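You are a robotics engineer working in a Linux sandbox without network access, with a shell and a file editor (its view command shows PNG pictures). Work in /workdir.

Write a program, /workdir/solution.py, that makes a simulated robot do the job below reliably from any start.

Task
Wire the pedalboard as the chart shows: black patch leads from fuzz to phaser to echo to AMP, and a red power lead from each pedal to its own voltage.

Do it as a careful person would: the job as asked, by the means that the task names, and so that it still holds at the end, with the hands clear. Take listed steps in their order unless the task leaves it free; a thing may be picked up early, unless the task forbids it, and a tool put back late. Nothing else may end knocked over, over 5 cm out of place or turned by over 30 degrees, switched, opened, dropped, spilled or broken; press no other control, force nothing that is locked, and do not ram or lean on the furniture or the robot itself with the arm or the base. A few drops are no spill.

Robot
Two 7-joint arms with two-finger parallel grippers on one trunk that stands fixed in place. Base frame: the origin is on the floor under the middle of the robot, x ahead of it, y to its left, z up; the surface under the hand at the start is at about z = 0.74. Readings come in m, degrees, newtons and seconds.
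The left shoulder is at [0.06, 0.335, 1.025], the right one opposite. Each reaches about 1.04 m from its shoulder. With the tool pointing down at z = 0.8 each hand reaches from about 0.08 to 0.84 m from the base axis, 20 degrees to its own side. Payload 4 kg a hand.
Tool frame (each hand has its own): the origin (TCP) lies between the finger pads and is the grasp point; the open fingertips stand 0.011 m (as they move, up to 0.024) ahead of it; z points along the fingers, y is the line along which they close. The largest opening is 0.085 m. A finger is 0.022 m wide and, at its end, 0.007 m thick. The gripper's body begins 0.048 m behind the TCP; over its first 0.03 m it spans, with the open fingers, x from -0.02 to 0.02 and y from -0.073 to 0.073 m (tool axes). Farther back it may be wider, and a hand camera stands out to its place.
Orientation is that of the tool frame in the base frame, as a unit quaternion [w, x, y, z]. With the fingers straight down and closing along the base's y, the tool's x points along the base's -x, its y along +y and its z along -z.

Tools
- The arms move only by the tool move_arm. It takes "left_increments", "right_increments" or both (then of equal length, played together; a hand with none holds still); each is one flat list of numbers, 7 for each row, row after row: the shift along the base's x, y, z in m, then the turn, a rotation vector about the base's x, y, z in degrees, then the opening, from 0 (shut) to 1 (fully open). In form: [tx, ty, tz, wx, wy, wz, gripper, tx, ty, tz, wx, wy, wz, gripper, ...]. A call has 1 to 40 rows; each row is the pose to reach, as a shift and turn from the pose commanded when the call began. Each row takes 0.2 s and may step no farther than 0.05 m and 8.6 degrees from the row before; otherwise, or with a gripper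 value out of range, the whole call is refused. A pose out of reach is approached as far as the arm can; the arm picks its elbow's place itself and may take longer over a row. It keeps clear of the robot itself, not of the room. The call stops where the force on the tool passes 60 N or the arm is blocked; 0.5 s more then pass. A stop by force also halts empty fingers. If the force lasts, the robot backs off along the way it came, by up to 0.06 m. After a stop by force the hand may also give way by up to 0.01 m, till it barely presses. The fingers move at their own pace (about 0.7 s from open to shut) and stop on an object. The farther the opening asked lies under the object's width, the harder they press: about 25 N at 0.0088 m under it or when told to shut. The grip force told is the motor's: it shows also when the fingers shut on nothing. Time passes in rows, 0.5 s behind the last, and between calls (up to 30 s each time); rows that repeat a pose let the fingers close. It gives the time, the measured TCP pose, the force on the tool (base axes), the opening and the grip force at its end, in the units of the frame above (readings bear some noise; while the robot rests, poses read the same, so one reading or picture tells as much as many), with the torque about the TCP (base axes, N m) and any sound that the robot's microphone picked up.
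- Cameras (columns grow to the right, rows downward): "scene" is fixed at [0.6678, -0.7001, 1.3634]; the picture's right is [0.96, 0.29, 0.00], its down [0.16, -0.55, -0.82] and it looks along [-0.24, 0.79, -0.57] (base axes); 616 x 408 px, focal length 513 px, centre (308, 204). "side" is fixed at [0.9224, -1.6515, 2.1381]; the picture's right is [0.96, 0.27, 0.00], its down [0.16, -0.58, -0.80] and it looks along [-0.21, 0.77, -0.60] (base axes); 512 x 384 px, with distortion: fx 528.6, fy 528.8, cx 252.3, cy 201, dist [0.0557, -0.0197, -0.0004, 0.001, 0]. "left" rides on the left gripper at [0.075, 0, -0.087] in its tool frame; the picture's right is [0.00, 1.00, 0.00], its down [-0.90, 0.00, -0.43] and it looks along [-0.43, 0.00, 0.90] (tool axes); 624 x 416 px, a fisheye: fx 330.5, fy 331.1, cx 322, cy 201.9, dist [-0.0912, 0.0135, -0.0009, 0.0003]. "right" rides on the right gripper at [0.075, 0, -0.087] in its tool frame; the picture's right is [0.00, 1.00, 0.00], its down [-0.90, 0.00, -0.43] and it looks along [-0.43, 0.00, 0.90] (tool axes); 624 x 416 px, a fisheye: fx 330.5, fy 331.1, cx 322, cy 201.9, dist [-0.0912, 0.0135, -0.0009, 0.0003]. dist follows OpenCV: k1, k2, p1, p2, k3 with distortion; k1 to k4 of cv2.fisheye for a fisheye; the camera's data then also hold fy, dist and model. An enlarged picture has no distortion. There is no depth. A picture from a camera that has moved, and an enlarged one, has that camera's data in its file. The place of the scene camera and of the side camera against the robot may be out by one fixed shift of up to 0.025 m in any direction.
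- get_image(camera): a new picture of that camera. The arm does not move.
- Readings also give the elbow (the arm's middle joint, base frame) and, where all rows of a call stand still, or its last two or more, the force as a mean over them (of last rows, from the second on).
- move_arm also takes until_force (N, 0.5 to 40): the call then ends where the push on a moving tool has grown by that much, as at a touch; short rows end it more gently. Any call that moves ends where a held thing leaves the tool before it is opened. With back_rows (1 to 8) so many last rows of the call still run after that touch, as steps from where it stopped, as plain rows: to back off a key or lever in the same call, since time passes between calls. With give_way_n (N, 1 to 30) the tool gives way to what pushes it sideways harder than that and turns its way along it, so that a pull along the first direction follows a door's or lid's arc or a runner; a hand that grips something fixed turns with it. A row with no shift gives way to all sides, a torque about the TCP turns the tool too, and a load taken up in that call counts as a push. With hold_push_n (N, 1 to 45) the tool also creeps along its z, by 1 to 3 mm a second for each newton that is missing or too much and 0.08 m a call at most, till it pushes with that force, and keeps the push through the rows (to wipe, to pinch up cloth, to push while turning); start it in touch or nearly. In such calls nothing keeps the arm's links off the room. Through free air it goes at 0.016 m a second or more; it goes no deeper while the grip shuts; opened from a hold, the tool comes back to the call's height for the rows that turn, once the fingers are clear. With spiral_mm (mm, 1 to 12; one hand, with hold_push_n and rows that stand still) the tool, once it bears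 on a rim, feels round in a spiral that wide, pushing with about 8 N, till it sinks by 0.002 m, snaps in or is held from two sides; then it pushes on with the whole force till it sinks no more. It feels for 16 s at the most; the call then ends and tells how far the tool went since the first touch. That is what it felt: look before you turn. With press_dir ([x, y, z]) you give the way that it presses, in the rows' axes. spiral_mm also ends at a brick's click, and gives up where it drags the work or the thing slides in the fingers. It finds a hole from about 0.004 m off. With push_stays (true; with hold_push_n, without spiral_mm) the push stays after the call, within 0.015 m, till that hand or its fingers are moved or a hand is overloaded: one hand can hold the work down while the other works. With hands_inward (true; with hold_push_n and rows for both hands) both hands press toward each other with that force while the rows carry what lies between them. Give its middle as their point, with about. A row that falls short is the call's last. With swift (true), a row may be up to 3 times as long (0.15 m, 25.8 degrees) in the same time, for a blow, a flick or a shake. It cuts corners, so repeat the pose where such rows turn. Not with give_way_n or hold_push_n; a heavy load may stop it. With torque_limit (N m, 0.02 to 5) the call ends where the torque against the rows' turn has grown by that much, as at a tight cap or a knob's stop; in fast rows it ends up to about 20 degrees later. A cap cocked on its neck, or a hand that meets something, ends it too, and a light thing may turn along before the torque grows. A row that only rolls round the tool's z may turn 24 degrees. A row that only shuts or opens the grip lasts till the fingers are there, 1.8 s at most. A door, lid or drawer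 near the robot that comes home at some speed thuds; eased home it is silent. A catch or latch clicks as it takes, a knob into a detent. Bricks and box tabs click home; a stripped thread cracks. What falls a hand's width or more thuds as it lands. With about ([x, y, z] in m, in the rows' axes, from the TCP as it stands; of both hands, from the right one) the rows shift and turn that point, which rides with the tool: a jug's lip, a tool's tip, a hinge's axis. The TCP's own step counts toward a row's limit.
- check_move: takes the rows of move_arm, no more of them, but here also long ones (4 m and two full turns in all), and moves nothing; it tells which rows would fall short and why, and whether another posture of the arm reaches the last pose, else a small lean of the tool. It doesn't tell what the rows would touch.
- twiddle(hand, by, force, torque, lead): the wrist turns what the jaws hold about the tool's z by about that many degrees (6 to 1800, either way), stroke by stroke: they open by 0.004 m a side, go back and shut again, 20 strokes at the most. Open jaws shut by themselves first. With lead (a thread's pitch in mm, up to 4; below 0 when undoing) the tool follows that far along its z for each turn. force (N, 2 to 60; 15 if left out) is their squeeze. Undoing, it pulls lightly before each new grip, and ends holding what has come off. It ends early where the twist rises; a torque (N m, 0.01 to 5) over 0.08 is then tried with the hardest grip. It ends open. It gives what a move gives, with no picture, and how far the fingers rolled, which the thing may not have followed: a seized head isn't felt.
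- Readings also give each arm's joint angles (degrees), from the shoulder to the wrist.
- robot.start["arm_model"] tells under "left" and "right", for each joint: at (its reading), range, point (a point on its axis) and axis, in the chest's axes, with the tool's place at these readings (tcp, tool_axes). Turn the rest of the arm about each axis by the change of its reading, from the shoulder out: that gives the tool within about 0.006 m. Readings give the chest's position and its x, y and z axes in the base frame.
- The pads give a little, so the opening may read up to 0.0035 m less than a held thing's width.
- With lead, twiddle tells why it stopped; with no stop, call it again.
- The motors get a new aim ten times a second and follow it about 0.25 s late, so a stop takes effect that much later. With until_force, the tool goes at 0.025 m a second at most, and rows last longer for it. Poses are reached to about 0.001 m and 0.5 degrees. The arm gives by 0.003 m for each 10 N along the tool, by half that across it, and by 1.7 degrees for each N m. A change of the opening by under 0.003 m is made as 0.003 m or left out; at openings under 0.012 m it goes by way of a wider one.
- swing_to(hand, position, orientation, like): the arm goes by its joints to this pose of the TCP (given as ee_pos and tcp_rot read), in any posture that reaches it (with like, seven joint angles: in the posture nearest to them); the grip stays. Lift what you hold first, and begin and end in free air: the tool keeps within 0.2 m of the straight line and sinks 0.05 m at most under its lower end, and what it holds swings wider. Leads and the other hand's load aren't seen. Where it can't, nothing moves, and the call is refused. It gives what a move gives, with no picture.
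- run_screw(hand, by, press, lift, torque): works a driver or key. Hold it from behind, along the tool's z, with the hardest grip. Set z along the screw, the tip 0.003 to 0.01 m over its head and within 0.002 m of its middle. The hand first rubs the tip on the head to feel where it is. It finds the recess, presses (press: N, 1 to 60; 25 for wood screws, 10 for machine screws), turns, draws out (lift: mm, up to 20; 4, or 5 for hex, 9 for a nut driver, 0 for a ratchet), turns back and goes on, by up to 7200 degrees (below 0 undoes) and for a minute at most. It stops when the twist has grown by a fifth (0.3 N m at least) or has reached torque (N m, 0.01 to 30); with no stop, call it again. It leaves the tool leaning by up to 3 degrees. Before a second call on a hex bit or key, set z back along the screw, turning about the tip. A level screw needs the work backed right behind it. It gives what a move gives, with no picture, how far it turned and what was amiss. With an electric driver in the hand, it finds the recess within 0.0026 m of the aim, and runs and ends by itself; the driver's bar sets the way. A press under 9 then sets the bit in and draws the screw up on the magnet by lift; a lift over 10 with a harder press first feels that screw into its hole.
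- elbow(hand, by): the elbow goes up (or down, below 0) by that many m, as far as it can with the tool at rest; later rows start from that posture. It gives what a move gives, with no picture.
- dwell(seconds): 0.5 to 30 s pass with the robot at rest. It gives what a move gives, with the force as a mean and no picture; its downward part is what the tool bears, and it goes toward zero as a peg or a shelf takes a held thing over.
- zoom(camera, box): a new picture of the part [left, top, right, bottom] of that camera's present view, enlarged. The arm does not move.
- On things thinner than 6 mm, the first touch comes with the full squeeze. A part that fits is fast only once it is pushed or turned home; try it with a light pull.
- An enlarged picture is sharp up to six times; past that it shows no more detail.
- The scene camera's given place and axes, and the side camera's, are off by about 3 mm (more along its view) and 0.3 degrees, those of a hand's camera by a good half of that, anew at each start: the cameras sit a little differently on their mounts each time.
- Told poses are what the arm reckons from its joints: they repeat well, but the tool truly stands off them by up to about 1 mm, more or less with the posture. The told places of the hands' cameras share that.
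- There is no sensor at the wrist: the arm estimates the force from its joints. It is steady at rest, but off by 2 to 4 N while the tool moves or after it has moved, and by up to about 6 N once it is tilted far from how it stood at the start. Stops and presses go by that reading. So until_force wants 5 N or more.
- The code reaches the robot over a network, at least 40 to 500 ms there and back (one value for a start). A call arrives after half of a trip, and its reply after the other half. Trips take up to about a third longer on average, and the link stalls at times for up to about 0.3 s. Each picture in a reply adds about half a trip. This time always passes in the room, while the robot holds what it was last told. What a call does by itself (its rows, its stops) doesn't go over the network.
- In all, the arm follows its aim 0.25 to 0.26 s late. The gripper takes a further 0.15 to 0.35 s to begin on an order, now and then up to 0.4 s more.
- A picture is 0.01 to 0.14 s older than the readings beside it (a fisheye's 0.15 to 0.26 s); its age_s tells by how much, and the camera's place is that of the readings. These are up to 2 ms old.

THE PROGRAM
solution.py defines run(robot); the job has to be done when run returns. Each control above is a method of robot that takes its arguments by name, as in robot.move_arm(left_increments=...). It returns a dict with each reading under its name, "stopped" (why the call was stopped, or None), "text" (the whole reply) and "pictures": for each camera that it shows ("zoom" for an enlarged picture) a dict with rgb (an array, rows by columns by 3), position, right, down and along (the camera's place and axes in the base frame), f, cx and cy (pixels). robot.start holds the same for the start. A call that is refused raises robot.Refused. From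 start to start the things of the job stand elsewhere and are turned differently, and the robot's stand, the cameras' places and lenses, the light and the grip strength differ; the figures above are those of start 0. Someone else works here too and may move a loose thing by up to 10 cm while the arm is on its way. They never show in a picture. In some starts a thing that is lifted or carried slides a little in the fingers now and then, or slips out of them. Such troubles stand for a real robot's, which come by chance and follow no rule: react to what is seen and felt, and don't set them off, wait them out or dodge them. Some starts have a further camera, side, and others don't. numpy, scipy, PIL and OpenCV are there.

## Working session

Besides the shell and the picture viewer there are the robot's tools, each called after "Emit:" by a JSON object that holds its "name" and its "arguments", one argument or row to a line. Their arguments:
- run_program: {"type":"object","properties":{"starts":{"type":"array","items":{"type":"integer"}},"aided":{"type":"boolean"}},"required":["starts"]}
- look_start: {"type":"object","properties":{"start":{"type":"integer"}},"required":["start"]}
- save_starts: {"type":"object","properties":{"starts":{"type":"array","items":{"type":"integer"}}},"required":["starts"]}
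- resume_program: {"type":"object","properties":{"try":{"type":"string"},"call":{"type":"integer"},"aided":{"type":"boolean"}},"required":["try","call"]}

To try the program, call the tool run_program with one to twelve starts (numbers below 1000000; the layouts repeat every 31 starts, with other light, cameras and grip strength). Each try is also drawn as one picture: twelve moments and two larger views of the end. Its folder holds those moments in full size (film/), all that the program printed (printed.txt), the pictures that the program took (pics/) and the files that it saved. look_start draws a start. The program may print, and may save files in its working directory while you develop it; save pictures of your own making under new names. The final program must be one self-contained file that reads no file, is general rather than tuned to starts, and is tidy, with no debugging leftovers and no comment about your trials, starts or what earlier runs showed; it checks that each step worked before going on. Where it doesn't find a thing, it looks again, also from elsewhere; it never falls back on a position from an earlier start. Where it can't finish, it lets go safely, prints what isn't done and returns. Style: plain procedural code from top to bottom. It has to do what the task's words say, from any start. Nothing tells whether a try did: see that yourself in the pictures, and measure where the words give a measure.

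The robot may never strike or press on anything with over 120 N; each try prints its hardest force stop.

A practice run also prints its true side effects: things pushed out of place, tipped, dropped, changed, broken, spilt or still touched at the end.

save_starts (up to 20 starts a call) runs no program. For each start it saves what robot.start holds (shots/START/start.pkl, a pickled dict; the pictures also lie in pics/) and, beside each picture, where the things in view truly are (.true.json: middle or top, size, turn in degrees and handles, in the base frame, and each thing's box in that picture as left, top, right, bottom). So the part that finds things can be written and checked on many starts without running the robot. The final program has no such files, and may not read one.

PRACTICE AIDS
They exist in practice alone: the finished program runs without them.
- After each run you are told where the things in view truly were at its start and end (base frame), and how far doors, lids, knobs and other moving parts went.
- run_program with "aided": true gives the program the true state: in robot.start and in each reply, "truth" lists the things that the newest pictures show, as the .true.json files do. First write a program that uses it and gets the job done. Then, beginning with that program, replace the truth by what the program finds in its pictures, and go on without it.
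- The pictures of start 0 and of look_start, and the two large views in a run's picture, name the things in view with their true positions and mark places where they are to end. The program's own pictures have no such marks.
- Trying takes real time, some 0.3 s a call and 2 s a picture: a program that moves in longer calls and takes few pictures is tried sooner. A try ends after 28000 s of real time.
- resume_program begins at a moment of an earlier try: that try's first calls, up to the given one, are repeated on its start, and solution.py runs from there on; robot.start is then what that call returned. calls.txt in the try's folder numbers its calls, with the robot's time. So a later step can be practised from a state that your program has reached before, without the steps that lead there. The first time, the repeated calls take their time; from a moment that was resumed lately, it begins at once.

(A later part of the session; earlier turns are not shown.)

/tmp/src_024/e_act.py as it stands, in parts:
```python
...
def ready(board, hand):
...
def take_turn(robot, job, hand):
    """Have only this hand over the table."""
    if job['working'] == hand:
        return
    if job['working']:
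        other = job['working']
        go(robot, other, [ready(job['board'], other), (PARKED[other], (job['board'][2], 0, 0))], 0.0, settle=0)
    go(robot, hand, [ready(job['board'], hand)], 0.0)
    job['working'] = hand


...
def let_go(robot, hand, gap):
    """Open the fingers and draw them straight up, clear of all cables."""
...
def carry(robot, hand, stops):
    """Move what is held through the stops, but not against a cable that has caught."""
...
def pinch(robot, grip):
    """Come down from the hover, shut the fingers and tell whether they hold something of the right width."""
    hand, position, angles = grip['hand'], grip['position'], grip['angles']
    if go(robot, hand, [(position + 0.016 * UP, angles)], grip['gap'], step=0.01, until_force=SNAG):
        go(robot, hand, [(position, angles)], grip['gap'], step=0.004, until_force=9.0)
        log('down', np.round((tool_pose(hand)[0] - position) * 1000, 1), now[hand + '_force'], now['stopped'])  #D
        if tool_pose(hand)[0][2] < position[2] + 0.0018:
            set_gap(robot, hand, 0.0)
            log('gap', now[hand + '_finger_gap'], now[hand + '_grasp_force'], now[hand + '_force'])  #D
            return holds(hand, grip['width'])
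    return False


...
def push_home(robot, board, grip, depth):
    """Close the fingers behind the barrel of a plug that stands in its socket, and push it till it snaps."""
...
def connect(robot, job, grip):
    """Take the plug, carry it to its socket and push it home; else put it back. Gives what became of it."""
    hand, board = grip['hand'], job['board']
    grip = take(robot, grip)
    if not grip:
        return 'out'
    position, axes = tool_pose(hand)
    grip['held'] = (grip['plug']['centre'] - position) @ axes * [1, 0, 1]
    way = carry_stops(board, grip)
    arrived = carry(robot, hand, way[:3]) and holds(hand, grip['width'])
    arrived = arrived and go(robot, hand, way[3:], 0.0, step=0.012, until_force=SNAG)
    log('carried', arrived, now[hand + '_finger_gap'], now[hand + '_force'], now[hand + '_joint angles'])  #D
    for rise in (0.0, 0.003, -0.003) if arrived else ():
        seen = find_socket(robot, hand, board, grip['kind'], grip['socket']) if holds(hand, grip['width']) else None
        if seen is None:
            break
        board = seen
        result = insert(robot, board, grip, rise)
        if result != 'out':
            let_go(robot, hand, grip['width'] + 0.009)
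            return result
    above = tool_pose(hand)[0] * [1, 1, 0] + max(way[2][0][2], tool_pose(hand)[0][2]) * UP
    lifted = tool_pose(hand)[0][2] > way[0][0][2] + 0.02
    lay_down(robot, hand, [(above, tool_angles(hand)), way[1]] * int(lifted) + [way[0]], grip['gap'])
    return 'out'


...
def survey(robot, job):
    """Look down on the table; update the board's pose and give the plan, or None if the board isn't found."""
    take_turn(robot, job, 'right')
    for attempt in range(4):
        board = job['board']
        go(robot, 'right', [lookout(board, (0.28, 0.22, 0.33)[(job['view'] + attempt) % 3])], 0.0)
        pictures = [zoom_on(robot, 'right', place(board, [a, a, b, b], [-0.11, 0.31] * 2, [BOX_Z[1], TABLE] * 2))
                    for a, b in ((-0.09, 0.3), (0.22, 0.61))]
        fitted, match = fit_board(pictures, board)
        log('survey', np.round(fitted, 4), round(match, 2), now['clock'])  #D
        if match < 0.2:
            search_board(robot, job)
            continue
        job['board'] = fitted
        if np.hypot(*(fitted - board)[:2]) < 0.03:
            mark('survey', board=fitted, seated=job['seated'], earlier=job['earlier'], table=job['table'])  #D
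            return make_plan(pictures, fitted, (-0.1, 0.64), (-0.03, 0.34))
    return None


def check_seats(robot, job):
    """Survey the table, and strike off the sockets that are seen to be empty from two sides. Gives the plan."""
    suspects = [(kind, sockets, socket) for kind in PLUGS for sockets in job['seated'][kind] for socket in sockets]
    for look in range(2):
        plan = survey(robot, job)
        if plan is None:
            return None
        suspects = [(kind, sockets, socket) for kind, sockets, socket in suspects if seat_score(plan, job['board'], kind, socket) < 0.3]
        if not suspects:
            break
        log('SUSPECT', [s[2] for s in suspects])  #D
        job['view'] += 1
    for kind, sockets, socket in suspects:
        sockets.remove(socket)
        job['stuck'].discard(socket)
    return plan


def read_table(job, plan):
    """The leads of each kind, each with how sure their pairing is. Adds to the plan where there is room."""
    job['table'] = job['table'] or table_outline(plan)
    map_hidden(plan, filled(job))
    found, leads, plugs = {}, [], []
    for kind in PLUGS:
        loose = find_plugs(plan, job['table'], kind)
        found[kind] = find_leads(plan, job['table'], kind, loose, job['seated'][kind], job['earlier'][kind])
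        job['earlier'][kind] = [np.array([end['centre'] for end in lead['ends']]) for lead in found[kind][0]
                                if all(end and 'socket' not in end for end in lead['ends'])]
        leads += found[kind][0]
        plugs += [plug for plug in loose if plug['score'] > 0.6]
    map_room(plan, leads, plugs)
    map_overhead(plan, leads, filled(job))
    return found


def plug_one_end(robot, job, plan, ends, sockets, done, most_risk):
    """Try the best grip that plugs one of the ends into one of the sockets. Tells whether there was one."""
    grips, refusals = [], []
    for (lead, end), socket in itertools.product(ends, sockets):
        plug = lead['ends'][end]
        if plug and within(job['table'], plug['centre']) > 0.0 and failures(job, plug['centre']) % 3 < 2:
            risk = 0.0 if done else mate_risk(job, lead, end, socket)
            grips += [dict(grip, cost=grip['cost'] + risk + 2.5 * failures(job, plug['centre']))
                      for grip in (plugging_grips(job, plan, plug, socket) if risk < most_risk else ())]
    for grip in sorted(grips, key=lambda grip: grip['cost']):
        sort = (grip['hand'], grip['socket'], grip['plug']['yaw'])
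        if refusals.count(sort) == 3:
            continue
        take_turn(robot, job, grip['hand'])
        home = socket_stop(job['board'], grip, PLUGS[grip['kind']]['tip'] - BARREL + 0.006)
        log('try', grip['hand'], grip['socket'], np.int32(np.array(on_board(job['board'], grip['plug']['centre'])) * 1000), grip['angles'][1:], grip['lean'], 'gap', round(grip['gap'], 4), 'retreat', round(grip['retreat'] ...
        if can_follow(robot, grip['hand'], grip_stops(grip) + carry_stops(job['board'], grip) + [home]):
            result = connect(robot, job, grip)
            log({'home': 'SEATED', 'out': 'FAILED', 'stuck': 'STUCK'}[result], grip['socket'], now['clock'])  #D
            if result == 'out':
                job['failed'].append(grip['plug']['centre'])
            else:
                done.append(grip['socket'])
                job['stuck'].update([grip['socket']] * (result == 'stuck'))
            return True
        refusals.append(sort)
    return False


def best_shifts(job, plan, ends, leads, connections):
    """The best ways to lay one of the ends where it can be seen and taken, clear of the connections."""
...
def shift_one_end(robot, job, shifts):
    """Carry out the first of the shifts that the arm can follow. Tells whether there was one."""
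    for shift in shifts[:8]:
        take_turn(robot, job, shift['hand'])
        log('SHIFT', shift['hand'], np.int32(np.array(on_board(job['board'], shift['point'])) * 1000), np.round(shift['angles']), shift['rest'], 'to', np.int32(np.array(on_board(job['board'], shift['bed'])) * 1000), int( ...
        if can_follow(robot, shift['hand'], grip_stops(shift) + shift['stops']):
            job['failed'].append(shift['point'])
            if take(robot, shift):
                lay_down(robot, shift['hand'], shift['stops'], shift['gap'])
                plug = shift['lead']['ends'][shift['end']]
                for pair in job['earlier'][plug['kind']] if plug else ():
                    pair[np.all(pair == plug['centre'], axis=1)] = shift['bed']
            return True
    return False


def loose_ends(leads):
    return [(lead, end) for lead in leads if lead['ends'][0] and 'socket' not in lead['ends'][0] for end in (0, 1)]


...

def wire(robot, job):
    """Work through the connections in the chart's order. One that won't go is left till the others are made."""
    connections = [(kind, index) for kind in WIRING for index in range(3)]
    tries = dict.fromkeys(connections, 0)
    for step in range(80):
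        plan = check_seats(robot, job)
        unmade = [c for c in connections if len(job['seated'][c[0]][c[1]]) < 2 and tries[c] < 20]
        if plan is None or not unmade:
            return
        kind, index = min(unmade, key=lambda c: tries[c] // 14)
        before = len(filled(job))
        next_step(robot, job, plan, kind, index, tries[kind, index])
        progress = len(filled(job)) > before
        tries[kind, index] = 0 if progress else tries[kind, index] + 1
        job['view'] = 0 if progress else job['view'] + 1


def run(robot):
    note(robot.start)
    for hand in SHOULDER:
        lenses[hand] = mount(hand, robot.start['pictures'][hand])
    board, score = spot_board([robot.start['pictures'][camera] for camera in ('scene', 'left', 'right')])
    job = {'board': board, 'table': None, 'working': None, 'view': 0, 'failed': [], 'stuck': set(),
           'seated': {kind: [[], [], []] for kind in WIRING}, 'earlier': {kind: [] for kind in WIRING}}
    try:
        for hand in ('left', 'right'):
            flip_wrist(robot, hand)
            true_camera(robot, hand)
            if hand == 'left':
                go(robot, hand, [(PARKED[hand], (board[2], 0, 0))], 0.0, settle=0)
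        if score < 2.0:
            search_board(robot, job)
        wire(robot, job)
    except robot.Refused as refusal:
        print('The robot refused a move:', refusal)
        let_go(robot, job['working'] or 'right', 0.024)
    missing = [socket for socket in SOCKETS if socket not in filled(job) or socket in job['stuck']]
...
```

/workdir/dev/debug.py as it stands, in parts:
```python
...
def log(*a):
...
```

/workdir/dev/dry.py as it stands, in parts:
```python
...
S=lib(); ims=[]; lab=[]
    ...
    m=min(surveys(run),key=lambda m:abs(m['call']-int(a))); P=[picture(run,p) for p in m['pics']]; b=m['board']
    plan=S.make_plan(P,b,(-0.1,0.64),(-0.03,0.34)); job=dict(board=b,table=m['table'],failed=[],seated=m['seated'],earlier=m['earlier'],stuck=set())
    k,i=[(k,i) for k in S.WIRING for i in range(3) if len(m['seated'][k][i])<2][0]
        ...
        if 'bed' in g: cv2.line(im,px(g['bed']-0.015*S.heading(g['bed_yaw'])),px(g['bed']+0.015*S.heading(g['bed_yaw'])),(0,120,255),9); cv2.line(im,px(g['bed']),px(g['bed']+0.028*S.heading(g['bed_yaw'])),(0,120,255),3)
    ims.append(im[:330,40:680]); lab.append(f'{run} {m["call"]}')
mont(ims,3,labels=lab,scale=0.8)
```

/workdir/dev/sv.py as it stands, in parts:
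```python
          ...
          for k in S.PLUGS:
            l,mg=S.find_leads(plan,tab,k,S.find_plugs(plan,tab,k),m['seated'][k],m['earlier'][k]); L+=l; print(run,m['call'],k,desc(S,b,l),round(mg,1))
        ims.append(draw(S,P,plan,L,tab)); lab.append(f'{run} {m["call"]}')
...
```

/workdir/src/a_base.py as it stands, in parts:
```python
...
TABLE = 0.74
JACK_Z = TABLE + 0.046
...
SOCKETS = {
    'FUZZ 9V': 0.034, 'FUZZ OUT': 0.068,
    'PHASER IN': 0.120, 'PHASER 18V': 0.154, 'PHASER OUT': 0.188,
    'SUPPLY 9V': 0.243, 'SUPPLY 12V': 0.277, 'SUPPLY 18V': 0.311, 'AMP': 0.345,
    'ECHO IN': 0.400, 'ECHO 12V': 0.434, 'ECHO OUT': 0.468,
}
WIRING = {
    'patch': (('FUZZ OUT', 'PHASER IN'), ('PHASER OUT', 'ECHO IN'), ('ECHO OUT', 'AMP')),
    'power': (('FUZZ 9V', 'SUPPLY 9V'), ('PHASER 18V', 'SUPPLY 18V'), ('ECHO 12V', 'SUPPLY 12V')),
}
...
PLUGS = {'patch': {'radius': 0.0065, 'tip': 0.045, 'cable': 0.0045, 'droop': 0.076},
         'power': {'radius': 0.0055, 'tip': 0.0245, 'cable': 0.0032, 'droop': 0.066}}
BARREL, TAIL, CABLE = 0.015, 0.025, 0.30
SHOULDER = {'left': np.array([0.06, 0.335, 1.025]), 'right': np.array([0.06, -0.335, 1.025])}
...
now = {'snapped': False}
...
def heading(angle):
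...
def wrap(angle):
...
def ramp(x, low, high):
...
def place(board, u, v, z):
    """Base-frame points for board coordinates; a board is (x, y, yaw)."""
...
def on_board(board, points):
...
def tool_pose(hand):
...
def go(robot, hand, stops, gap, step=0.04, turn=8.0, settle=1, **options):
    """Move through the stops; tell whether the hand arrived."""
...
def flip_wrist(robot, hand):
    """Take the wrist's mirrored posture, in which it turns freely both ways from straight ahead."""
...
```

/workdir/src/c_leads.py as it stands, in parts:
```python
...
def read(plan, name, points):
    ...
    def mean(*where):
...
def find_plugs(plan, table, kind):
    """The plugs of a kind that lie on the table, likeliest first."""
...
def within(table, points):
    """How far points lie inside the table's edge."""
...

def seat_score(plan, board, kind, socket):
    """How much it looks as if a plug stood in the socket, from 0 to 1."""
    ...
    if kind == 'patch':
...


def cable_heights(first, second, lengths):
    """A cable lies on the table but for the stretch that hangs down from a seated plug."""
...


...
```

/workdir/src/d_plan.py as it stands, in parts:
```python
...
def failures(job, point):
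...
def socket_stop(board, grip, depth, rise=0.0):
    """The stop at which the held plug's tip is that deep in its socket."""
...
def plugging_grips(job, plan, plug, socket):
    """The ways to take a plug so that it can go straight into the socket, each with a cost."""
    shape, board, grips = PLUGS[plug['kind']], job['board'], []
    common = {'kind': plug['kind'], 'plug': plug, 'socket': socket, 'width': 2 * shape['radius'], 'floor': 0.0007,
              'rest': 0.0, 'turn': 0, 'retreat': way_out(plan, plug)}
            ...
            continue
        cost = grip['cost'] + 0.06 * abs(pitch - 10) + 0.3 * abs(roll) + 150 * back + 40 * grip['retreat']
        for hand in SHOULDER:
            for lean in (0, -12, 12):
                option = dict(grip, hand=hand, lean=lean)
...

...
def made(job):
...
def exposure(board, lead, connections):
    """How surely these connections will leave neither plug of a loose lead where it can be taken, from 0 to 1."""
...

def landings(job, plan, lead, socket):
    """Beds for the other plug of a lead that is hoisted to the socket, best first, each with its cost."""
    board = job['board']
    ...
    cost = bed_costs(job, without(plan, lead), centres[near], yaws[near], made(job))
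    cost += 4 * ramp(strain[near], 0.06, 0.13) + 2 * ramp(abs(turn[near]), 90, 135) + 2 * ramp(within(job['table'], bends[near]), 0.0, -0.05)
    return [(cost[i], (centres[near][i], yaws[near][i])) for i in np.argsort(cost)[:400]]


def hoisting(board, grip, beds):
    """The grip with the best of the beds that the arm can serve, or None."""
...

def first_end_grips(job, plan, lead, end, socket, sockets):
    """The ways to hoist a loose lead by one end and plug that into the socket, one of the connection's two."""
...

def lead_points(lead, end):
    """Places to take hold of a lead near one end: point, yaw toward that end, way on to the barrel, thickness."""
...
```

```bash
cd /workdir; python3 - <<'EOF'
import re
p='src/d_plan.py'; s=open(p).read()
s=s.replace('''def landings(job, plan, lead, socket):
    """Beds for the other plug of a lead that is hoisted to the socket, best first, each with its cost."""''','''def landings(job, plan, lead, socket, other):
    """Beds for the plug of a hoisted lead that is to go to the other socket, best first, each with its cost."""''')
s=s.replace('''    cost += 4 * ramp(strain[near], 0.06, 0.13) + 2 * ramp(abs(turn[near]), 90, 135) + 2 * ramp(within(job['table'], bends[near]), 0.0, -0.05)
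''','''    cost += 4 * ramp(strain[near], 0.06, 0.13) + 2 * ramp(abs(turn[near]), 90, 135) + 2 * ramp(within(job['table'], bends[near]), 0.0, -0.05)
    to_left = np.sum((place(board, SOCKETS[socket], 0.0, TABLE) - centres[near]) * heading(yaws[near] + 90.0), 1)
    cost += 5 * ramp(to_left * np.sign(SOCKETS[other] - SOCKETS[socket]), 0.04, 0.0)
''')
a=s.index('def first_end_grips'); b=s.index('def lead_points')
s=s[:a]+'''def first_end_grips(job, plan, lead, socket, other):
    """The ways to hoist a loose lead by either end and plug that into the socket. Leads soon covered cost less."""
    board, kind, grips = job['board'], lead['ends'][0]['kind'], []
    urgency = 3 * exposure(board, lead, made(job) + list(WIRING[kind][:2])) - 8 * on_board(board, lead['path'])[1].mean()
    beds = landings(job, plan, lead, socket, other)
    for plug in lead['ends']:
        options = sorted(plugging_grips(job, plan, plug, socket), key=lambda grip: grip['cost'])
        grips += [hoisting(board, grip, beds) for hand in SHOULDER for grip in [g for g in options if g['hand'] == hand][:3]]
    return [dict(grip, cost=grip['cost'] - urgency) for grip in grips if grip]


'''+s[b:]
s=s.replace('''    shape, board, grips = PLUGS[plug['kind']], job['board'], []
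    common =''','''    if not plug or within(job['table'], plug['centre']) < 0.0 or failures(job, plug['centre']) % 3 == 2:
        return []
    shape, board, grips = PLUGS[plug['kind']], job['board'], []
    common =''')
s=s.replace('''150 * back + 40 * grip['retreat']
''','''150 * back + 40 * grip['retreat']
        cost += 2.5 * failures(job, plug['centre']) + 4 * ramp(plug['score'], 0.65, 0.4)
''')
open(p,'w').write(s)

p='src/e_act.py'; s=open(p).read()
s=s.replace('''job['seated'][kind], job['earlier'][kind])
''','''job['seated'][kind], job['earlier'][kind], job['mates'])
''')
a=s.index('def plug_one_end'); b=s.index("    for grip in sorted(grips, key=lambda grip: grip['cost']):\n        sort")
s=s[:a]+'''def plug_one_end(robot, job, grips, done):
    """Try the best of the plugging grips that the arm can follow. Tells whether there was one."""
    refusals = []
'''+s[b:]
s=s.replace('''                done.append(grip['socket'])
                job['stuck'].update([grip['socket']] * (result == 'stuck'))
''','''                done.append(grip['socket'])
                job['mates'] = {s: spot for s, spot in job['mates'].items() if s not in done}
                if 'landing' in grip:
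                    job['mates'][grip['socket']] = grip['landing'][0]
                if result == 'stuck':
                    job['stuck'][grip['socket']] = dict(grip, pushes=0)
''')
s=s.replace(''' round(grip['cost'], 1))  #D
        if can_follow''',''' round(grip['cost'], 1), 'landing' in grip and (np.int32(np.array(on_board(job['board'], grip['landing'][0])) * 1000), int(wrap(grip['landing'][1] - job['board'][2])), grip['slant']))  #D
        if can_follow''')
s=s.replace('''                    pair[np.all(pair == plug['centre'], axis=1)] = shift['bed']
''','''                    pair[np.all(pair == plug['centre'], axis=1)] = shift['bed']
                if 'socket' in shift['lead']['ends'][0]:
                    job['mates'][shift['lead']['ends'][0]['socket']] = shift['bed']
''')
s=s.replace("job['stuck'].discard(socket)","job['stuck'].pop(socket, None)\n        job['mates'].pop(socket, None)")
s=s.replace("'stuck': set(),","'stuck': {}, 'mates': {},")
s=s.replace("carry(robot, hand, way[:3])","carry(robot, hand, way[:-1])").replace("go(robot, hand, way[3:], 0.0","go(robot, hand, way[-1:], 0.0").replace("max(way[2][0][2],","max(way[-2][0][2],")
s=s.replace("for rise in (0.0, 0.003, -0.003) if","for rise in (0.0, -0.003, 0.003, -0.006, 0.006) if")
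a=s.index('def loose_ends'); b=s.index('def wire(')
s=s[:a]+'''def loose(leads):
    return [lead for lead in leads if lead['ends'][0] and 'socket' not in lead['ends'][0]]


def make_way(robot, job, plan, found, sockets):
    """Lay aside a plug of a power lead that the connection would cover altogether. Tells whether one was moved."""
    for lead in loose(found['power'][0]):
        ends = [(lead, end) for end, plug in enumerate(lead['ends']) if plug and plug['score'] > 0.6 and failures(job, plug['centre']) < 2]
        if exposure(job['board'], lead, made(job) + [sockets]) > max(exposure(job['board'], lead, made(job)), 0.6):
            log('WAY')  #D
            shifts = best_shifts(job, plan, ends, found['patch'][0] + found['power'][0], WIRING['patch'])
            if shift_one_end(robot, job, [shift for shift in shifts if shift['plug'] and shift['cost'] < 16]):
                return True
    return False


def push_again(robot, job, grip):
    """Give a plug that stopped short in its socket another push."""
    hand, board, depth = grip['hand'], job['board'], 0.4 * (PLUGS[grip['kind']]['tip'] - BARREL)
    take_turn(robot, job, hand)
    grip['pushes'], now['snapped'] = grip['pushes'] + 1, False
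    if go(robot, hand, [socket_stop(board, grip, depth - 0.034, rise) for rise in (0.10, 0.05)], 0.022) and push_home(robot, board, grip, depth):
        del job['stuck'][grip['socket']]
    let_go(robot, hand, 0.022)


def next_step(robot, job, plan, kind, index, attempt):
    """Bring a connection one step on: make way for it, plug in one end, or lay a plug where it can be taken."""
    found, sockets, done = read_table(job, plan), WIRING[kind][index], job['seated'][kind][index]
    leads, margin = found[kind]
    log('leads', [(round(l['cost'], 1), [e and (e.get('socket') or (*np.int32(np.array(on_board(job['board'], e['centre'])) * 1000).tolist(), int(wrap(e['yaw'] - job['board'][2])), round(float(e['score']), 2))) for e in l['ends']]) for l in leads], round(margin, 1))  #D
    if done:
        lead = next(lead for lead in leads if lead['ends'][0] and lead['ends'][0].get('socket') == done[0])
        ends, unsure = [(lead, 1)], margin < 3.0 or lead['ends'][1] is None
        if unsure and attempt == 0:
            log('UNSURE')  #D
            return
        grips = [] if unsure and attempt < 4 else plugging_grips(job, plan, lead['ends'][1], sockets[sockets[0] == done[0]])
    elif kind == 'patch' and attempt < 3 and make_way(robot, job, plan, found, sockets):
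        return
    else:
        ends = list(itertools.product(loose(leads), (0, 1)))
        grips = [grip for lead in loose(leads) for order in (sockets, sockets[::-1]) for grip in first_end_grips(job, plan, lead, *order)]
    if plug_one_end(robot, job, grips, done):
        return
    if not shift_one_end(robot, job, best_shifts(job, plan, ends, found['patch'][0] + found['power'][0], made(job))):
        job['failed'] += [lead['ends'][end]['centre'] for lead, end in ends if lead['ends'][end]]
        log('NOTHING TO DO')  #D


'''+s[b:]
s=s.replace('''        if plan is None or not unmade:
            return
        kind, index''','''        stuck = [grip for grip in job['stuck'].values() if grip['pushes'] < 2]
        if plan is None or not unmade + stuck:
            return
        if stuck:
            push_again(robot, job, stuck[0])
            continue
        kind, index''')
s=s.replace('''        suspects = [(kind, sockets, socket) for kind, sockets, socket in suspects if seat_score(plan, job['board'], kind, socket) < 0.3]''',
'''        suspects = [(kind, sockets, socket) for kind, sockets, socket in suspects
                    if seat_score(plan, job['board'], kind, socket, socket in job['stuck']) < 0.3]''')
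s=s.replace('''        if tool_pose(hand)[0][2] < position[2] + 0.0018:''','''        if tool_pose(hand)[0][2] < position[2] + (0.005 if 'bed' in grip and grip['plug'] else 0.0018):''')
s=s.replace('''    go(robot, hand, [ready(job['board'], hand)], 0.0)
    job['working'] = hand''','''    go(robot, hand, [ready(job['board'], hand)], 0.0)
    job['working'] = hand''')
s=s.replace('''    take_turn(robot, job, 'right')
    for attempt in range(4):''','''    take_turn(robot, job, 'right')
    if now['right_joint angles'][5] > 0:
        flip_wrist(robot, 'right')
    for attempt in range(4):''')
s=s.replace("loose = find_plugs(plan, job['table'], kind)","seen = find_plugs(plan, job['table'], kind)").replace("job['table'], kind, loose, job","job['table'], kind, seen, job").replace("for plug in loose if plug","for plug in seen if plug")
open(p,'w').write(s)

p='src/c_leads.py'; s=open(p).read()
a=s.index('def seat_score'); b=s.index('def cable_heights')
s=s[:a]+'''def seat_score(plan, board, kind, socket, proud):
    """How much it looks as if a plug stood in the socket, from 0 to 1. A proud one may stand farther out."""
    u, v = np.meshgrid(SOCKETS[socket] + np.arange(-0.006, 0.0061, 0.001), np.arange(0.022, 0.048, 0.002), indexing='ij')
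    scores = []
    for out in np.arange(0.0, PLUGS[kind]['tip'] - BARREL, 0.005) if proud else [0.0]:
        marks = np.minimum(*(read(plan, kind, place(board, u + side, v + out, JACK_Z)) for side in (-0.001, 0.001)))
        scores.append((marks * 1.8 * (v > 0.032) if kind == 'patch' else marks).mean(1).max())
    return max(scores)


'''+s[b:]
open(p,'w').write(s)

p='dev/dry.py'; s=open(p).read()
s=s.replace("stuck=set())","stuck={},mates=m.get('mates',{}))")
s=s.replace("    ims.append(im[","""        if 'landing' in g:
            c,y=g['landing']; cv2.line(im,px(c-0.015*S.heading(y)),px(c+0.015*S.heading(y)),(0,200,0),9); cv2.line(im,px(c),px(c+0.04*S.heading(y)),(0,200,0),3); cv2.line(im,px(c),px(c-0.15*S.heading(y)),(0,200,0),1)
        if 'socket' in g: cv2.circle(im,px(S.place(b,S.SOCKETS[g['socket']],0.01,S.JACK_Z)),6,(0,255,0),2)
    ims.append(im[""")
open(p,'w').write(s)
p='dev/sv.py'; s=open(p).read()
s=s.replace("m['earlier'][k])","m['earlier'][k],m.get('mates',{}))")
open(p,'w').write(s)
EOF
sed -i "s/earlier=job\['earlier'\], table/earlier=job['earlier'], mates=job['mates'], table/" src/e_act.py
dev/build.sh; ls runs | tail -30; cat dev/ds.py | head -40; cat dev/ld.py
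```

```text
1415 solution.py
010_start5
010_start7
011_start0
011_start21
011_start3
011_start7
012_start21
013_start21
014_start21
015_start21
016_start21
017_start21
018_start21
019_start0
019_start1
019_start10
019_start14
019_start21
019_start4
019_start5
019_start7
020_start5
021_start7
022_start7
023_start21
024_start1
024_start10
024_start21
024_start5
025_start5
"""dataset of surveys: plan + true loose patch plug centres"""
from sv import *
def each(runs,step=1):
    for run in runs:
        try: ms=surveys(run)
        except Exception: continue
        for m in ms[::step]:
            yield run,m,[picture(run,p) for p in m['pics']]
def true_plugs(m,kind):
    T=[t for p in m['pics'] for t in (p['truth'] or []) if t['name']==kind+' plug']; out=[]
    for t in T:
        c=np.array(t['centre'])
        if not any(np.linalg.norm(c-o)<.003 for o in out): out.append(c)
    return out
import json,glob,sys,os,numpy as np,cv2,types
from PIL import Image
sys.path.insert(0,'/workdir/dev')
from mont import mont
def load(f):
    p=json.load(open(f[:-4]+'.json')); p['rgb']=np.array(Image.open(f).convert('RGB')); return p
def pics(run,pat='*zoom'): return [load(f) for f in sorted(glob.glob(f'/workdir/runs/{run}/pics/{pat}.png'))]
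def lib():
    m=types.ModuleType('S'); m.log=lambda *a:None; m.mark=lambda *a,**k:None; exec(compile(''.join(open(f).read() for f in sorted(glob.glob('/workdir/src/*.py'))),'sol','exec'),m.__dict__); return m
def draw(S,P,plan,leads=(),table=None,extra=(),scale=1):
    h,w=plan['seen'].shape; v,u=np.mgrid[0:h,0:w]*0.001
    G=S.place(plan['frame'],u+plan['corner'][0],v+plan['corner'][1],S.TABLE+.005); im=np.zeros((h,w,3),np.uint8)
    for p in P:
        a=S.sample(p,p['rgb'],G); m=a.min(2)>0; im[m]=a[m]
    im=cv2.resize(im,None,fx=scale,fy=scale)
    px=lambda X:np.int32(S.plan_pixels(plan,np.array(X))[::-1].T*scale+.5)
    if table: cv2.polylines(im,[px(table[0]+[0,0,S.TABLE])],True,(255,255,255))
    for k,l in enumerate(leads):
        c=[(0,255,0),(0,255,255),(255,255,0)][k%3]
        if l['path'] is not None: cv2.polylines(im,[px(l['path'])],False,c)
        for e in l['ends']:
            if e: a,b=px([e['centre'],e['centre']+.03*S.heading(e['yaw'])]); cv2.circle(im,a,3,c); cv2.line(im,a,b,c)
    for X in extra: cv2.circle(im,px([X])[0],5,(255,0,255),2)
    return im
```

```bash
cd /workdir/dev; python3 dry.py 024_start1 11 024_start10 11 024_start21 11 024_start5 11 019_start0 11 019_start4 11 019_start7 11 019_start14 11 019_start0 300 2>&1 | tail -40
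```

```text
024_start1 11 patch 0
   try right FUZZ OUT [175  76] (8, 0) 0 gap 0.024 retreat 0.0 -2.3 (array([259, 129], dtype=int32), -90, 0.0)
   9.2 s
024_start10 11 patch 0
   try right FUZZ OUT [184  98] (8, 0) 0 gap 0.024 retreat 0.0 1.0 (array([180, 120], dtype=int32), -90, 0.0)
   9.1 s
024_start21 11 patch 0
   try right PHASER IN [207  61] (8, 0) 0 gap 0.024 retreat 0.0 -2.3 (array([39, 99], dtype=int32), 60, 0.0)
   8.5 s
024_start5 11 patch 0
   try right FUZZ OUT [147  76] (8, 0) 0 gap 0.024 retreat 0.0 -0.8 (array([190,  99], dtype=int32), -90, 0.0)
   8.9 s
019_start0 11 patch 0
   try right FUZZ OUT [200 199] (8, 0) 0 gap 0.024 retreat 0.0 1.3 (array([220, 139], dtype=int32), -90, 0.0)
   8.7 s
019_start4 11 patch 0
   try right FUZZ OUT [203  66] (8, 0) 0 gap 0.024 retreat 0.0 -2.4 (array([160, 100], dtype=int32), -75, 0.0)
   9.2 s
019_start7 11 patch 0
   try right FUZZ OUT [191  76] (8, 0) 0 gap 0.024 retreat 0.0 -2.6 (array([269, 100], dtype=int32), -75, 0.0)
   9.0 s
019_start14 11 patch 0
   try right FUZZ OUT [180  90] (8, 0) 0 gap 0.024 retreat 0.0 -1.5 (array([220,  89], dtype=int32), -90, 0.0)
   8.5 s
019_start0 297 power 0
   try right FUZZ 9V [281  37] (15, 5) 0 gap 0.022 retreat 0.011 2.2 False
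   5.1 s
```

View /tmp/a.png

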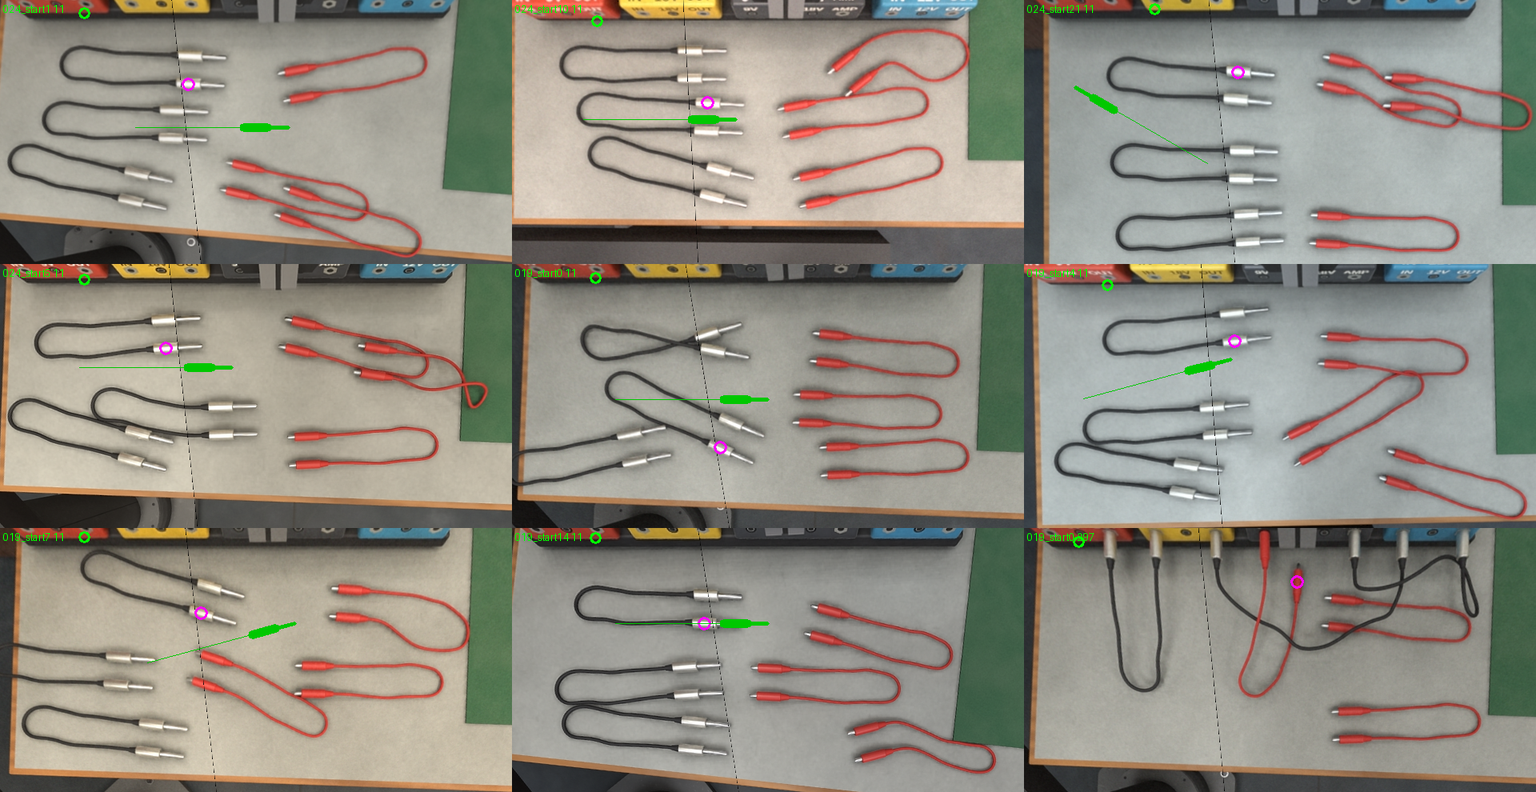

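Emit:
{"name": "run_program", "arguments": {
  "starts": [1,10,21,0],
  "aided": true
}}

```text
start 1: the program ran to its end; ended at 937 s after 422 calls; force stops 0; side effects: none; picture: runs/026_start1/film.png
truly, at the start (base frame, m): patch lead middle [0.303, 0.052, 0.743]; patch plug middle [0.354, -0.044, 0.746], turned -143.0 degrees; patch plug middle [0.382, -0.023, 0.746], turned -143.0 degrees; patch lead middle [0.377, 0.07, 0.743]; patch plug middle [0.444, -0.016, 0.746], turned -133.0 degrees; patch plug middle [0.467, 0.01, 0.746], turned -133.0 degrees; patch lead middle [0.439, 0.109, 0.743]; patch plug middle [0.504, 0.022, 0.746], turned -134.0 degrees; patch plug middle [0.528, 0.048, 0.746], turned -134.0 degrees; power lead middle [0.552, -0.257, 0.744]; power plug middle [0.485, -0.184, 0.745], turned -149.0 degrees; power plug middle [0.516, -0.166, 0.745], turned -148.0 degrees; power lead middle [0.528, -0.182, 0.743]; power plug middle [0.455, -0.115, 0.745], turned 36.0 degrees; power plug middle [0.483, -0.094, 0.745], turned 36.0 degrees; power lead middle [0.687, -0.107, 0.743]
truly, at the end (base frame, m): patch lead middle [0.652, -0.143, 0.773]; patch plug middle [0.766, -0.105, 0.786], turned 139.0 degrees; patch plug middle [0.672, -0.025, 0.786], turned -32.0 degrees; patch lead middle [0.58, -0.059, 0.777]; patch plug middle [0.553, 0.076, 0.786], turned -27.0 degrees; patch plug middle [0.714, -0.061, 0.786], turned -41.0 degrees; patch lead middle [0.416, 0.055, 0.777]; patch plug middle [0.461, 0.154, 0.786], turned -38.0 degrees; patch plug middle [0.5, 0.12, 0.786], turned -41.0 degrees; power lead middle [0.618, -0.108, 0.776]; power plug middle [0.614, 0.011, 0.786], turned 146.0 degrees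; power plug middle [0.734, -0.09, 0.785], turned 154.0 degrees; power lead middle [0.563, -0.004, 0.789]; power plug middle [0.639, -0.011, 0.785], turned -124.0 degrees; power plug middle [0.519, 0.089, 0.785], turned 115.0 degrees; power lead middle [0.461, 0.045, 0.763]
All six leads are connected.
{'SEATED': 12, 'FAILED': 2, 'SHIFT': 3} cpu 105

start 10: the program ran to its end; ended at 1724 s after 989 calls; force stops 0; side effects: none; picture: runs/026_start10/film.png
truly, at the start (base frame, m): patch lead middle [0.262, -0.151, 0.743]; patch plug middle [0.218, -0.251, 0.746], turned 166.0 degrees; patch plug middle [0.252, -0.259, 0.746], turned 166.0 degrees; patch lead middle [0.325, -0.137, 0.743]; patch plug middle [0.302, -0.244, 0.746], turned 177.0 degrees; patch plug middle [0.337, -0.245, 0.746], turned 177.0 degrees; patch lead middle [0.385, -0.116, 0.743]; patch plug middle [0.368, -0.223, 0.746], turned 180.0 degrees; patch plug middle [0.403, -0.223, 0.746], turned 180.0 degrees; power lead middle [0.254, -0.462, 0.743]; power plug middle [0.215, -0.372, 0.745], turned 13.0 degrees; power plug middle [0.249, -0.364, 0.745], turned 13.0 degrees; power lead middle [0.333, -0.443, 0.743]; power plug middle [0.301, -0.351, 0.745], turned 11.0 degrees; power plug middle [0.335, -0.344, 0.745], turned -169.0 degrees; power lead middle [0.402, -0.498, 0.742]
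truly, at the end (base frame, m): patch lead middle [0.349, -0.469, 0.77]; patch plug middle [0.432, -0.395, 0.786], turned -89.0 degrees; patch plug middle [0.432, -0.517, 0.786], turned -89.0 degrees; patch lead middle [0.324, -0.142, 0.773]; patch plug middle [0.429, -0.169, 0.786], turned 88.0 degrees; patch plug middle [0.43, -0.117, 0.786], turned -80.0 degrees; patch lead middle [0.347, -0.348, 0.765]; patch plug middle [0.432, -0.449, 0.786], turned 36.0 degrees; patch plug middle [0.43, -0.238, 0.786], turned -89.0 degrees; power lead middle [0.329, -0.276, 0.774]; power plug middle [0.403, -0.362, 0.746], turned 60.0 degrees; power plug middle [0.421, -0.204, 0.786], turned -90.0 degrees; power lead middle [0.34, -0.395, 0.767]; power plug middle [0.421, -0.326, 0.786], turned -91.0 degrees; power plug middle [0.422, -0.484, 0.786], turned -94.0 degrees; power lead middle [0.357, -0.2, 0.784]
Not plugged home: SUPPLY 9V, SUPPLY 18V
{'SEATED': 10, 'SHIFT': 2, 'BOOT': 25, 'PULL': 6, 'STUCK': 8, 'SUSPECT': 12} cpu 133

start 21: the program ran to its end; ended at 989 s after 405 calls; force stops 0; side effects: none; picture: runs/026_start21/film.png
truly, at the start (base frame, m): patch lead middle [0.372, 0.03, 0.743]; patch plug middle [0.44, -0.055, 0.746], turned -132.0 degrees; patch plug middle [0.464, -0.029, 0.746], turned -132.0 degrees; patch lead middle [0.429, 0.096, 0.743]; patch plug middle [0.49, 0.006, 0.746], turned -137.0 degrees; patch plug middle [0.516, 0.03, 0.746], turned -137.0 degrees; patch lead middle [0.501, 0.174, 0.743]; patch plug middle [0.555, 0.08, 0.746], turned -141.0 degrees; patch plug middle [0.582, 0.102, 0.746], turned -141.0 degrees; power lead middle [0.58, -0.181, 0.743]; power plug middle [0.502, -0.12, 0.745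], turned 42.0 degrees; power plug middle [0.528, -0.097, 0.745], turned 42.0 degrees; power lead middle [0.757, -0.132, 0.744]; power plug middle [0.688, -0.065, 0.745], turned 42.0 degrees; power plug middle [0.715, -0.041, 0.745], turned 41.0 degrees; power lead middle [0.701, -0.067, 0.742]
truly, at the end (base frame, m): patch lead middle [0.689, -0.058, 0.787]; patch plug middle [0.712, 0.053, 0.786], turned -38.0 degrees; patch plug middle [0.799, -0.035, 0.786], turned -46.0 degrees; patch lead middle [0.618, 0.026, 0.772]; patch plug middle [0.601, 0.163, 0.786], turned -37.0 degrees; patch plug middle [0.751, 0.014, 0.786], turned -46.0 degrees; patch lead middle [0.462, 0.157, 0.765]; patch plug middle [0.554, 0.212, 0.786], turned -25.0 degrees; patch plug middle [0.517, 0.249, 0.786], turned -44.0 degrees; power lead middle [0.656, -0.03, 0.774]; power plug middle [0.656, 0.093, 0.786], turned 158.0 degrees; power plug middle [0.768, -0.018, 0.786], turned -44.0 degrees; power lead middle [0.566, 0.062, 0.773]; power plug middle [0.57, 0.181, 0.786], turned -44.0 degrees; power plug middle [0.681, 0.07, 0.786], turned -47.0 degrees; power lead middle [0.506, 0.138, 0.775]
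All six leads are connected.
{'SEATED': 12, 'SHIFT': 4} cpu 104

start 0: the program ran to its end; ended at 4170 s after 2730 calls; force stops 0; side effects: none; picture: runs/026_start0/film.png
truly, at the start (base frame, m): patch lead middle [0.26, 0.07, 0.743]; patch plug middle [0.342, -0.002, 0.746], turned -122.0 degrees; patch plug middle [0.36, 0.028, 0.746], turned 59.0 degrees; patch lead middle [0.4, 0.041, 0.743]; patch plug middle [0.425, -0.066, 0.746], turned -157.0 degrees; patch plug middle [0.458, -0.051, 0.746], turned -157.0 degrees; patch lead middle [0.432, 0.113, 0.747]; patch plug middle [0.504, 0.031, 0.746], turned -136.0 degrees; patch plug middle [0.515, 0.054, 0.748], turned -134.0 degrees; power lead middle [0.593, -0.231, 0.743]; power plug middle [0.508, -0.181, 0.745], turned 49.0 degrees; power plug middle [0.531, -0.155, 0.745], turned 49.0 degrees; power lead middle [0.607, -0.166, 0.743]; power plug middle [0.526, -0.11, 0.745], turned 45.0 degrees; power plug middle [0.551, -0.085, 0.745], turned 45.0 degrees; power lead middle [0.67, -0.131, 0.743]
truly, at the end (base frame, m): patch lead middle [0.584, -0.126, 0.758]; patch plug middle [0.705, -0.058, 0.786], turned 22.0 degrees; patch plug middle [0.445, -0.144, 0.747], turned -58.0 degrees; patch lead middle [0.434, 0.038, 0.786]; patch plug middle [0.487, 0.118, 0.786], turned 138.0 degrees; patch plug middle [0.447, 0.151, 0.786], turned -25.0 degrees; patch lead middle [0.66, -0.134, 0.777]; patch plug middle [0.663, -0.023, 0.786], turned 142.0 degrees; patch plug middle [0.758, -0.1, 0.786], turned -44.0 degrees; power lead middle [0.569, -0.082, 0.76]; power plug middle [0.629, -0.01, 0.786], turned 146.0 degrees; power plug middle [0.509, -0.014, 0.746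], turned 10.0 degrees; power lead middle [0.626, -0.099, 0.785]; power plug middle [0.604, 0.012, 0.786], turned 140.0 degrees; power plug middle [0.725, -0.089, 0.785], turned -38.0 degrees; power lead middle [0.57, -0.16, 0.755]
Not plugged home: FUZZ 9V, PHASER 18V, PHASER OUT, SUPPLY 9V
{'SEATED': 8, 'FAILED': 3, 'SHIFT': 231, 'BOOT': 2, 'UNSURE': 1, 'NOTHING': 12} cpu 581
```

```bash
cd /workdir/dev; python3 lg.py '026*' | cut -c1-2600
```

```text
026_start0  | 11:FUZZOUT@213,167 | 46:PHASERIN@243,146 | 79:ECHOIN@95,219 BOOT2[127] go!146 | 148:PHASEROUT@214,145 chk! | 148:PHASEROUT@214,145 chk! | 148:PHASEROUT@214,145 chk! | 148:shift@218,146/4>204,192 chk! | 148:shift@226,148/12>196,190 chk! | 148:shift@218,146/4>204,192 chk! | 148:shift@218,146/4>204,192 go!166 search[171] | 174:PHASEROUT@205,193 chk! | 174:PHASEROUT@205,193 chk! | 174:PHASEROUT@205,193 chk! go!178 | 174:L PHASEROUT@205,193 chk! | 174:L PHASEROUT@205,193 chk! | 174:L PHASEROUT@205,193 chk! go!184 | 174:shift@209,192/4>192,146 chk! | 174:shift@217,191/12>196,148 chk! | 174:shift@209,192/4>192,146 chk! | 174:shift@209,192/4>192,146 | 201:PHASEROUT@193,146 chk! | 201:PHASEROUT@193,146 chk! | 201:PHASEROUT@193,146 chk! go!205 | 201:L PHASEROUT@193,146 chk! | 201:L PHASEROUT@193,146 chk! | 201:L PHASEROUT@193,146 chk! go!211 | 201:shift@197,146/4>192,194 chk! | 201:shift@197,146/4>192,194 chk! | 201:shift@197,146/4>192,194 | 227:PHASEROUT@197,192 chk! | 227:PHASEROUT@197,192 chk! | 227:PHASEROUT@197,192 chk! go!231 | 227:L PHASEROUT@197,192 chk! | 227:L PHASEROUT@197,192 chk! | 227:L PHASEROUT@197,192 chk! | 227:shift@168,199/-30>177,151 chk! | 227:shift@168,199/-30>177,151 chk! | 227:shift@168,199/-30>177,151 chk! | 227:L shift@168,199/-30>177,151 chk! | 227:shift@168,199/-30>177,151 chk! go!247 |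 227:L shift@168,199/-30>177,151 go!263 | 265:PHASEROUT@181,152 chk! | 265:PHASEROUT@181,152 chk! | 265:PHASEROUT@181,152 chk! go!269 | 265:L PHASEROUT@181,152 chk! | 265:L PHASEROUT@181,152 chk! | 265:L PHASEROUT@181,152 chk! | 265:shift@185,152/4>180,206 chk! | 265:shift@185,152/4>180,206 chk! | 265:shift@185,152/4>180,206 | 291:PHASEROUT@197,198 chk! | 291:PHASEROUT@197,198 chk! | 291:PHASEROUT@197,198 chk! go!295 | 291:L PHASEROUT@197,198 chk! | 291:L PHASEROUT@197,198 chk! | 291:L PHASEROUT@197,198 chk! go!301 | 291:shift@200,197/4>192,147 chk! | 291:shift@233,187/40>243,141 chk! | 291:shift@233,187/40>243,141 chk! | 291:shift@243,185/50>248,136 chk! go!306 | 291:L shift@233,187/40>243,141 chk! go!310 | 291:shift@233,187/40>243,141 chk! | 291:shift@243,185/50>248,136 chk! | 291:shift@252,183/60>244,134 chk! | 291:N go!314 | 316:PHASEROUT@196,198 chk! | 316:PHASEROUT@196,198 chk! | 316:PHASEROUT@196,198 chk! go!320 | 316:L PHASEROUT@196,198 chk! | 316:L PHASEROUT@196,198 chk! | 316:L PHASEROUT@196,198 chk! | 316:shift@200,197/4>192,147 chk! | 316:shift@234,186/40>242,141 chk! | 316:shift@234,186/40>242,141 chk! | 316:shift@244,184/50>247,136 chk! go!331 | 316:L shift@234,186/40>242,141 chk! | 316:shift@234,186/40>242,141 chk! | 316:shif

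026_start1  | 11:FUZZOUT@175,75 | 47:PHASERIN@235,136 | 80:PHASEROUT@153,143 | 117:ECHOIN@364,119 | 150:AMP@103,219 chk! | 150:AMP@110,188 | 187:ECHOOUT@482,174 | 221:FUZZ9V@318,91 | 247:SUPPLY9V@250,61 FAILED[252] | 255:SUPPLY9V@251,63 FAILED[260] | 263:shift@238,65/12>195,130 | 277:SUPPLY9V@197,132 | 301:SUPPLY18V@237,211 | 327:shift@195,134/40>197,184 | 340:PHASER18V@199,188 | 363:ECHO12V@251,227 | 390:shift@263,129/50>290,184 high | 399:SUPPLY12V@213,118 

026_start10  | 11:FUZZOUT@184,98 | 46:PHASERIN@209,107 | 78:way@356,43/4>180,124 | 92:ECHOIN@162,67 | 128:PHASEROUT@251,87 r11 | 168:AMP@197,180 chk! | 168:AMP@197,180 chk! | 168:AMP@197,180 chk! | 168:ECHOOUT@197,180 chk! | 168:ECHOOUT@197,180 chk! | 168:ECHOOUT@197,180 chk! | 168:L AMP@189,215 | 220:ECHOOUT@168,174 | 255:FUZZ9V@182,124 | 281:SUPPLY9V@170,126 PULL[302] PULL[316] PULL[331] PULL[345] BOOT2[371] STUCK[386] SUSPECT[389] SUSPECT[392] | 392:SUPPLY9V@234,50 BOOT2[426] STUCK[440] SUSPECT[443] SUSPECT[446] | 446:SUPPLY9V@253,73 BOOT2[480] STUCK[494] SUSPECT[497] SUSPECT[500] | 500:SUPPLY9V@251,72 BOOT2[533] STUCK[548] SUSPECT[551] SUSPECT[554] | 554:SUPPLY9V@235,65 BOOT2[588] STUCK[603] SUSPECT[606] SUSPECT[609] | 609:SUPPLY9V@243,67 BOOT2[642] STUCK[656] SUSPECT[659] SUSPECT[662] | 662:SUPPLY9V@243,68 BOOT2[686] STUCK[701] BOOT2[715] BOOT2[745] | 763:PHASER18V@311,186 | 788:SUPPLY18V@304,93 PULL[809] PULL[823] BOOT2[850] STUCK[865] BOOT2[880] BOOT2[909] | 927:shift@359,132/60>461,170 go!931 | 940:SUPPLY12V@464,176 | 965:ECHO12V@489,162 

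026_start21  | 11:PHASERIN@203,95 | 46:FUZZOUT@23,97 | 78:PHASEROUT@211,193 | 113:ECHOIN@312,151 | 146:way@348,48/12>364,191 | 160:AMP@220,273 | 196:ECHOOUT@471,166 | 228:SUPPLY9V@366,193 | 253:FUZZ9V@134,176 | 275:PHASER18V@302,85 | 301:shift@266,120/70>261,172 high | 310:shift@275,131/60>270,172 high | 319:shift@256,133/70>257,168 | 332:SUPPLY18V@254,208 | 357:SUPPLY12V@319,274 | 381:ECHO12V@495,152 
```

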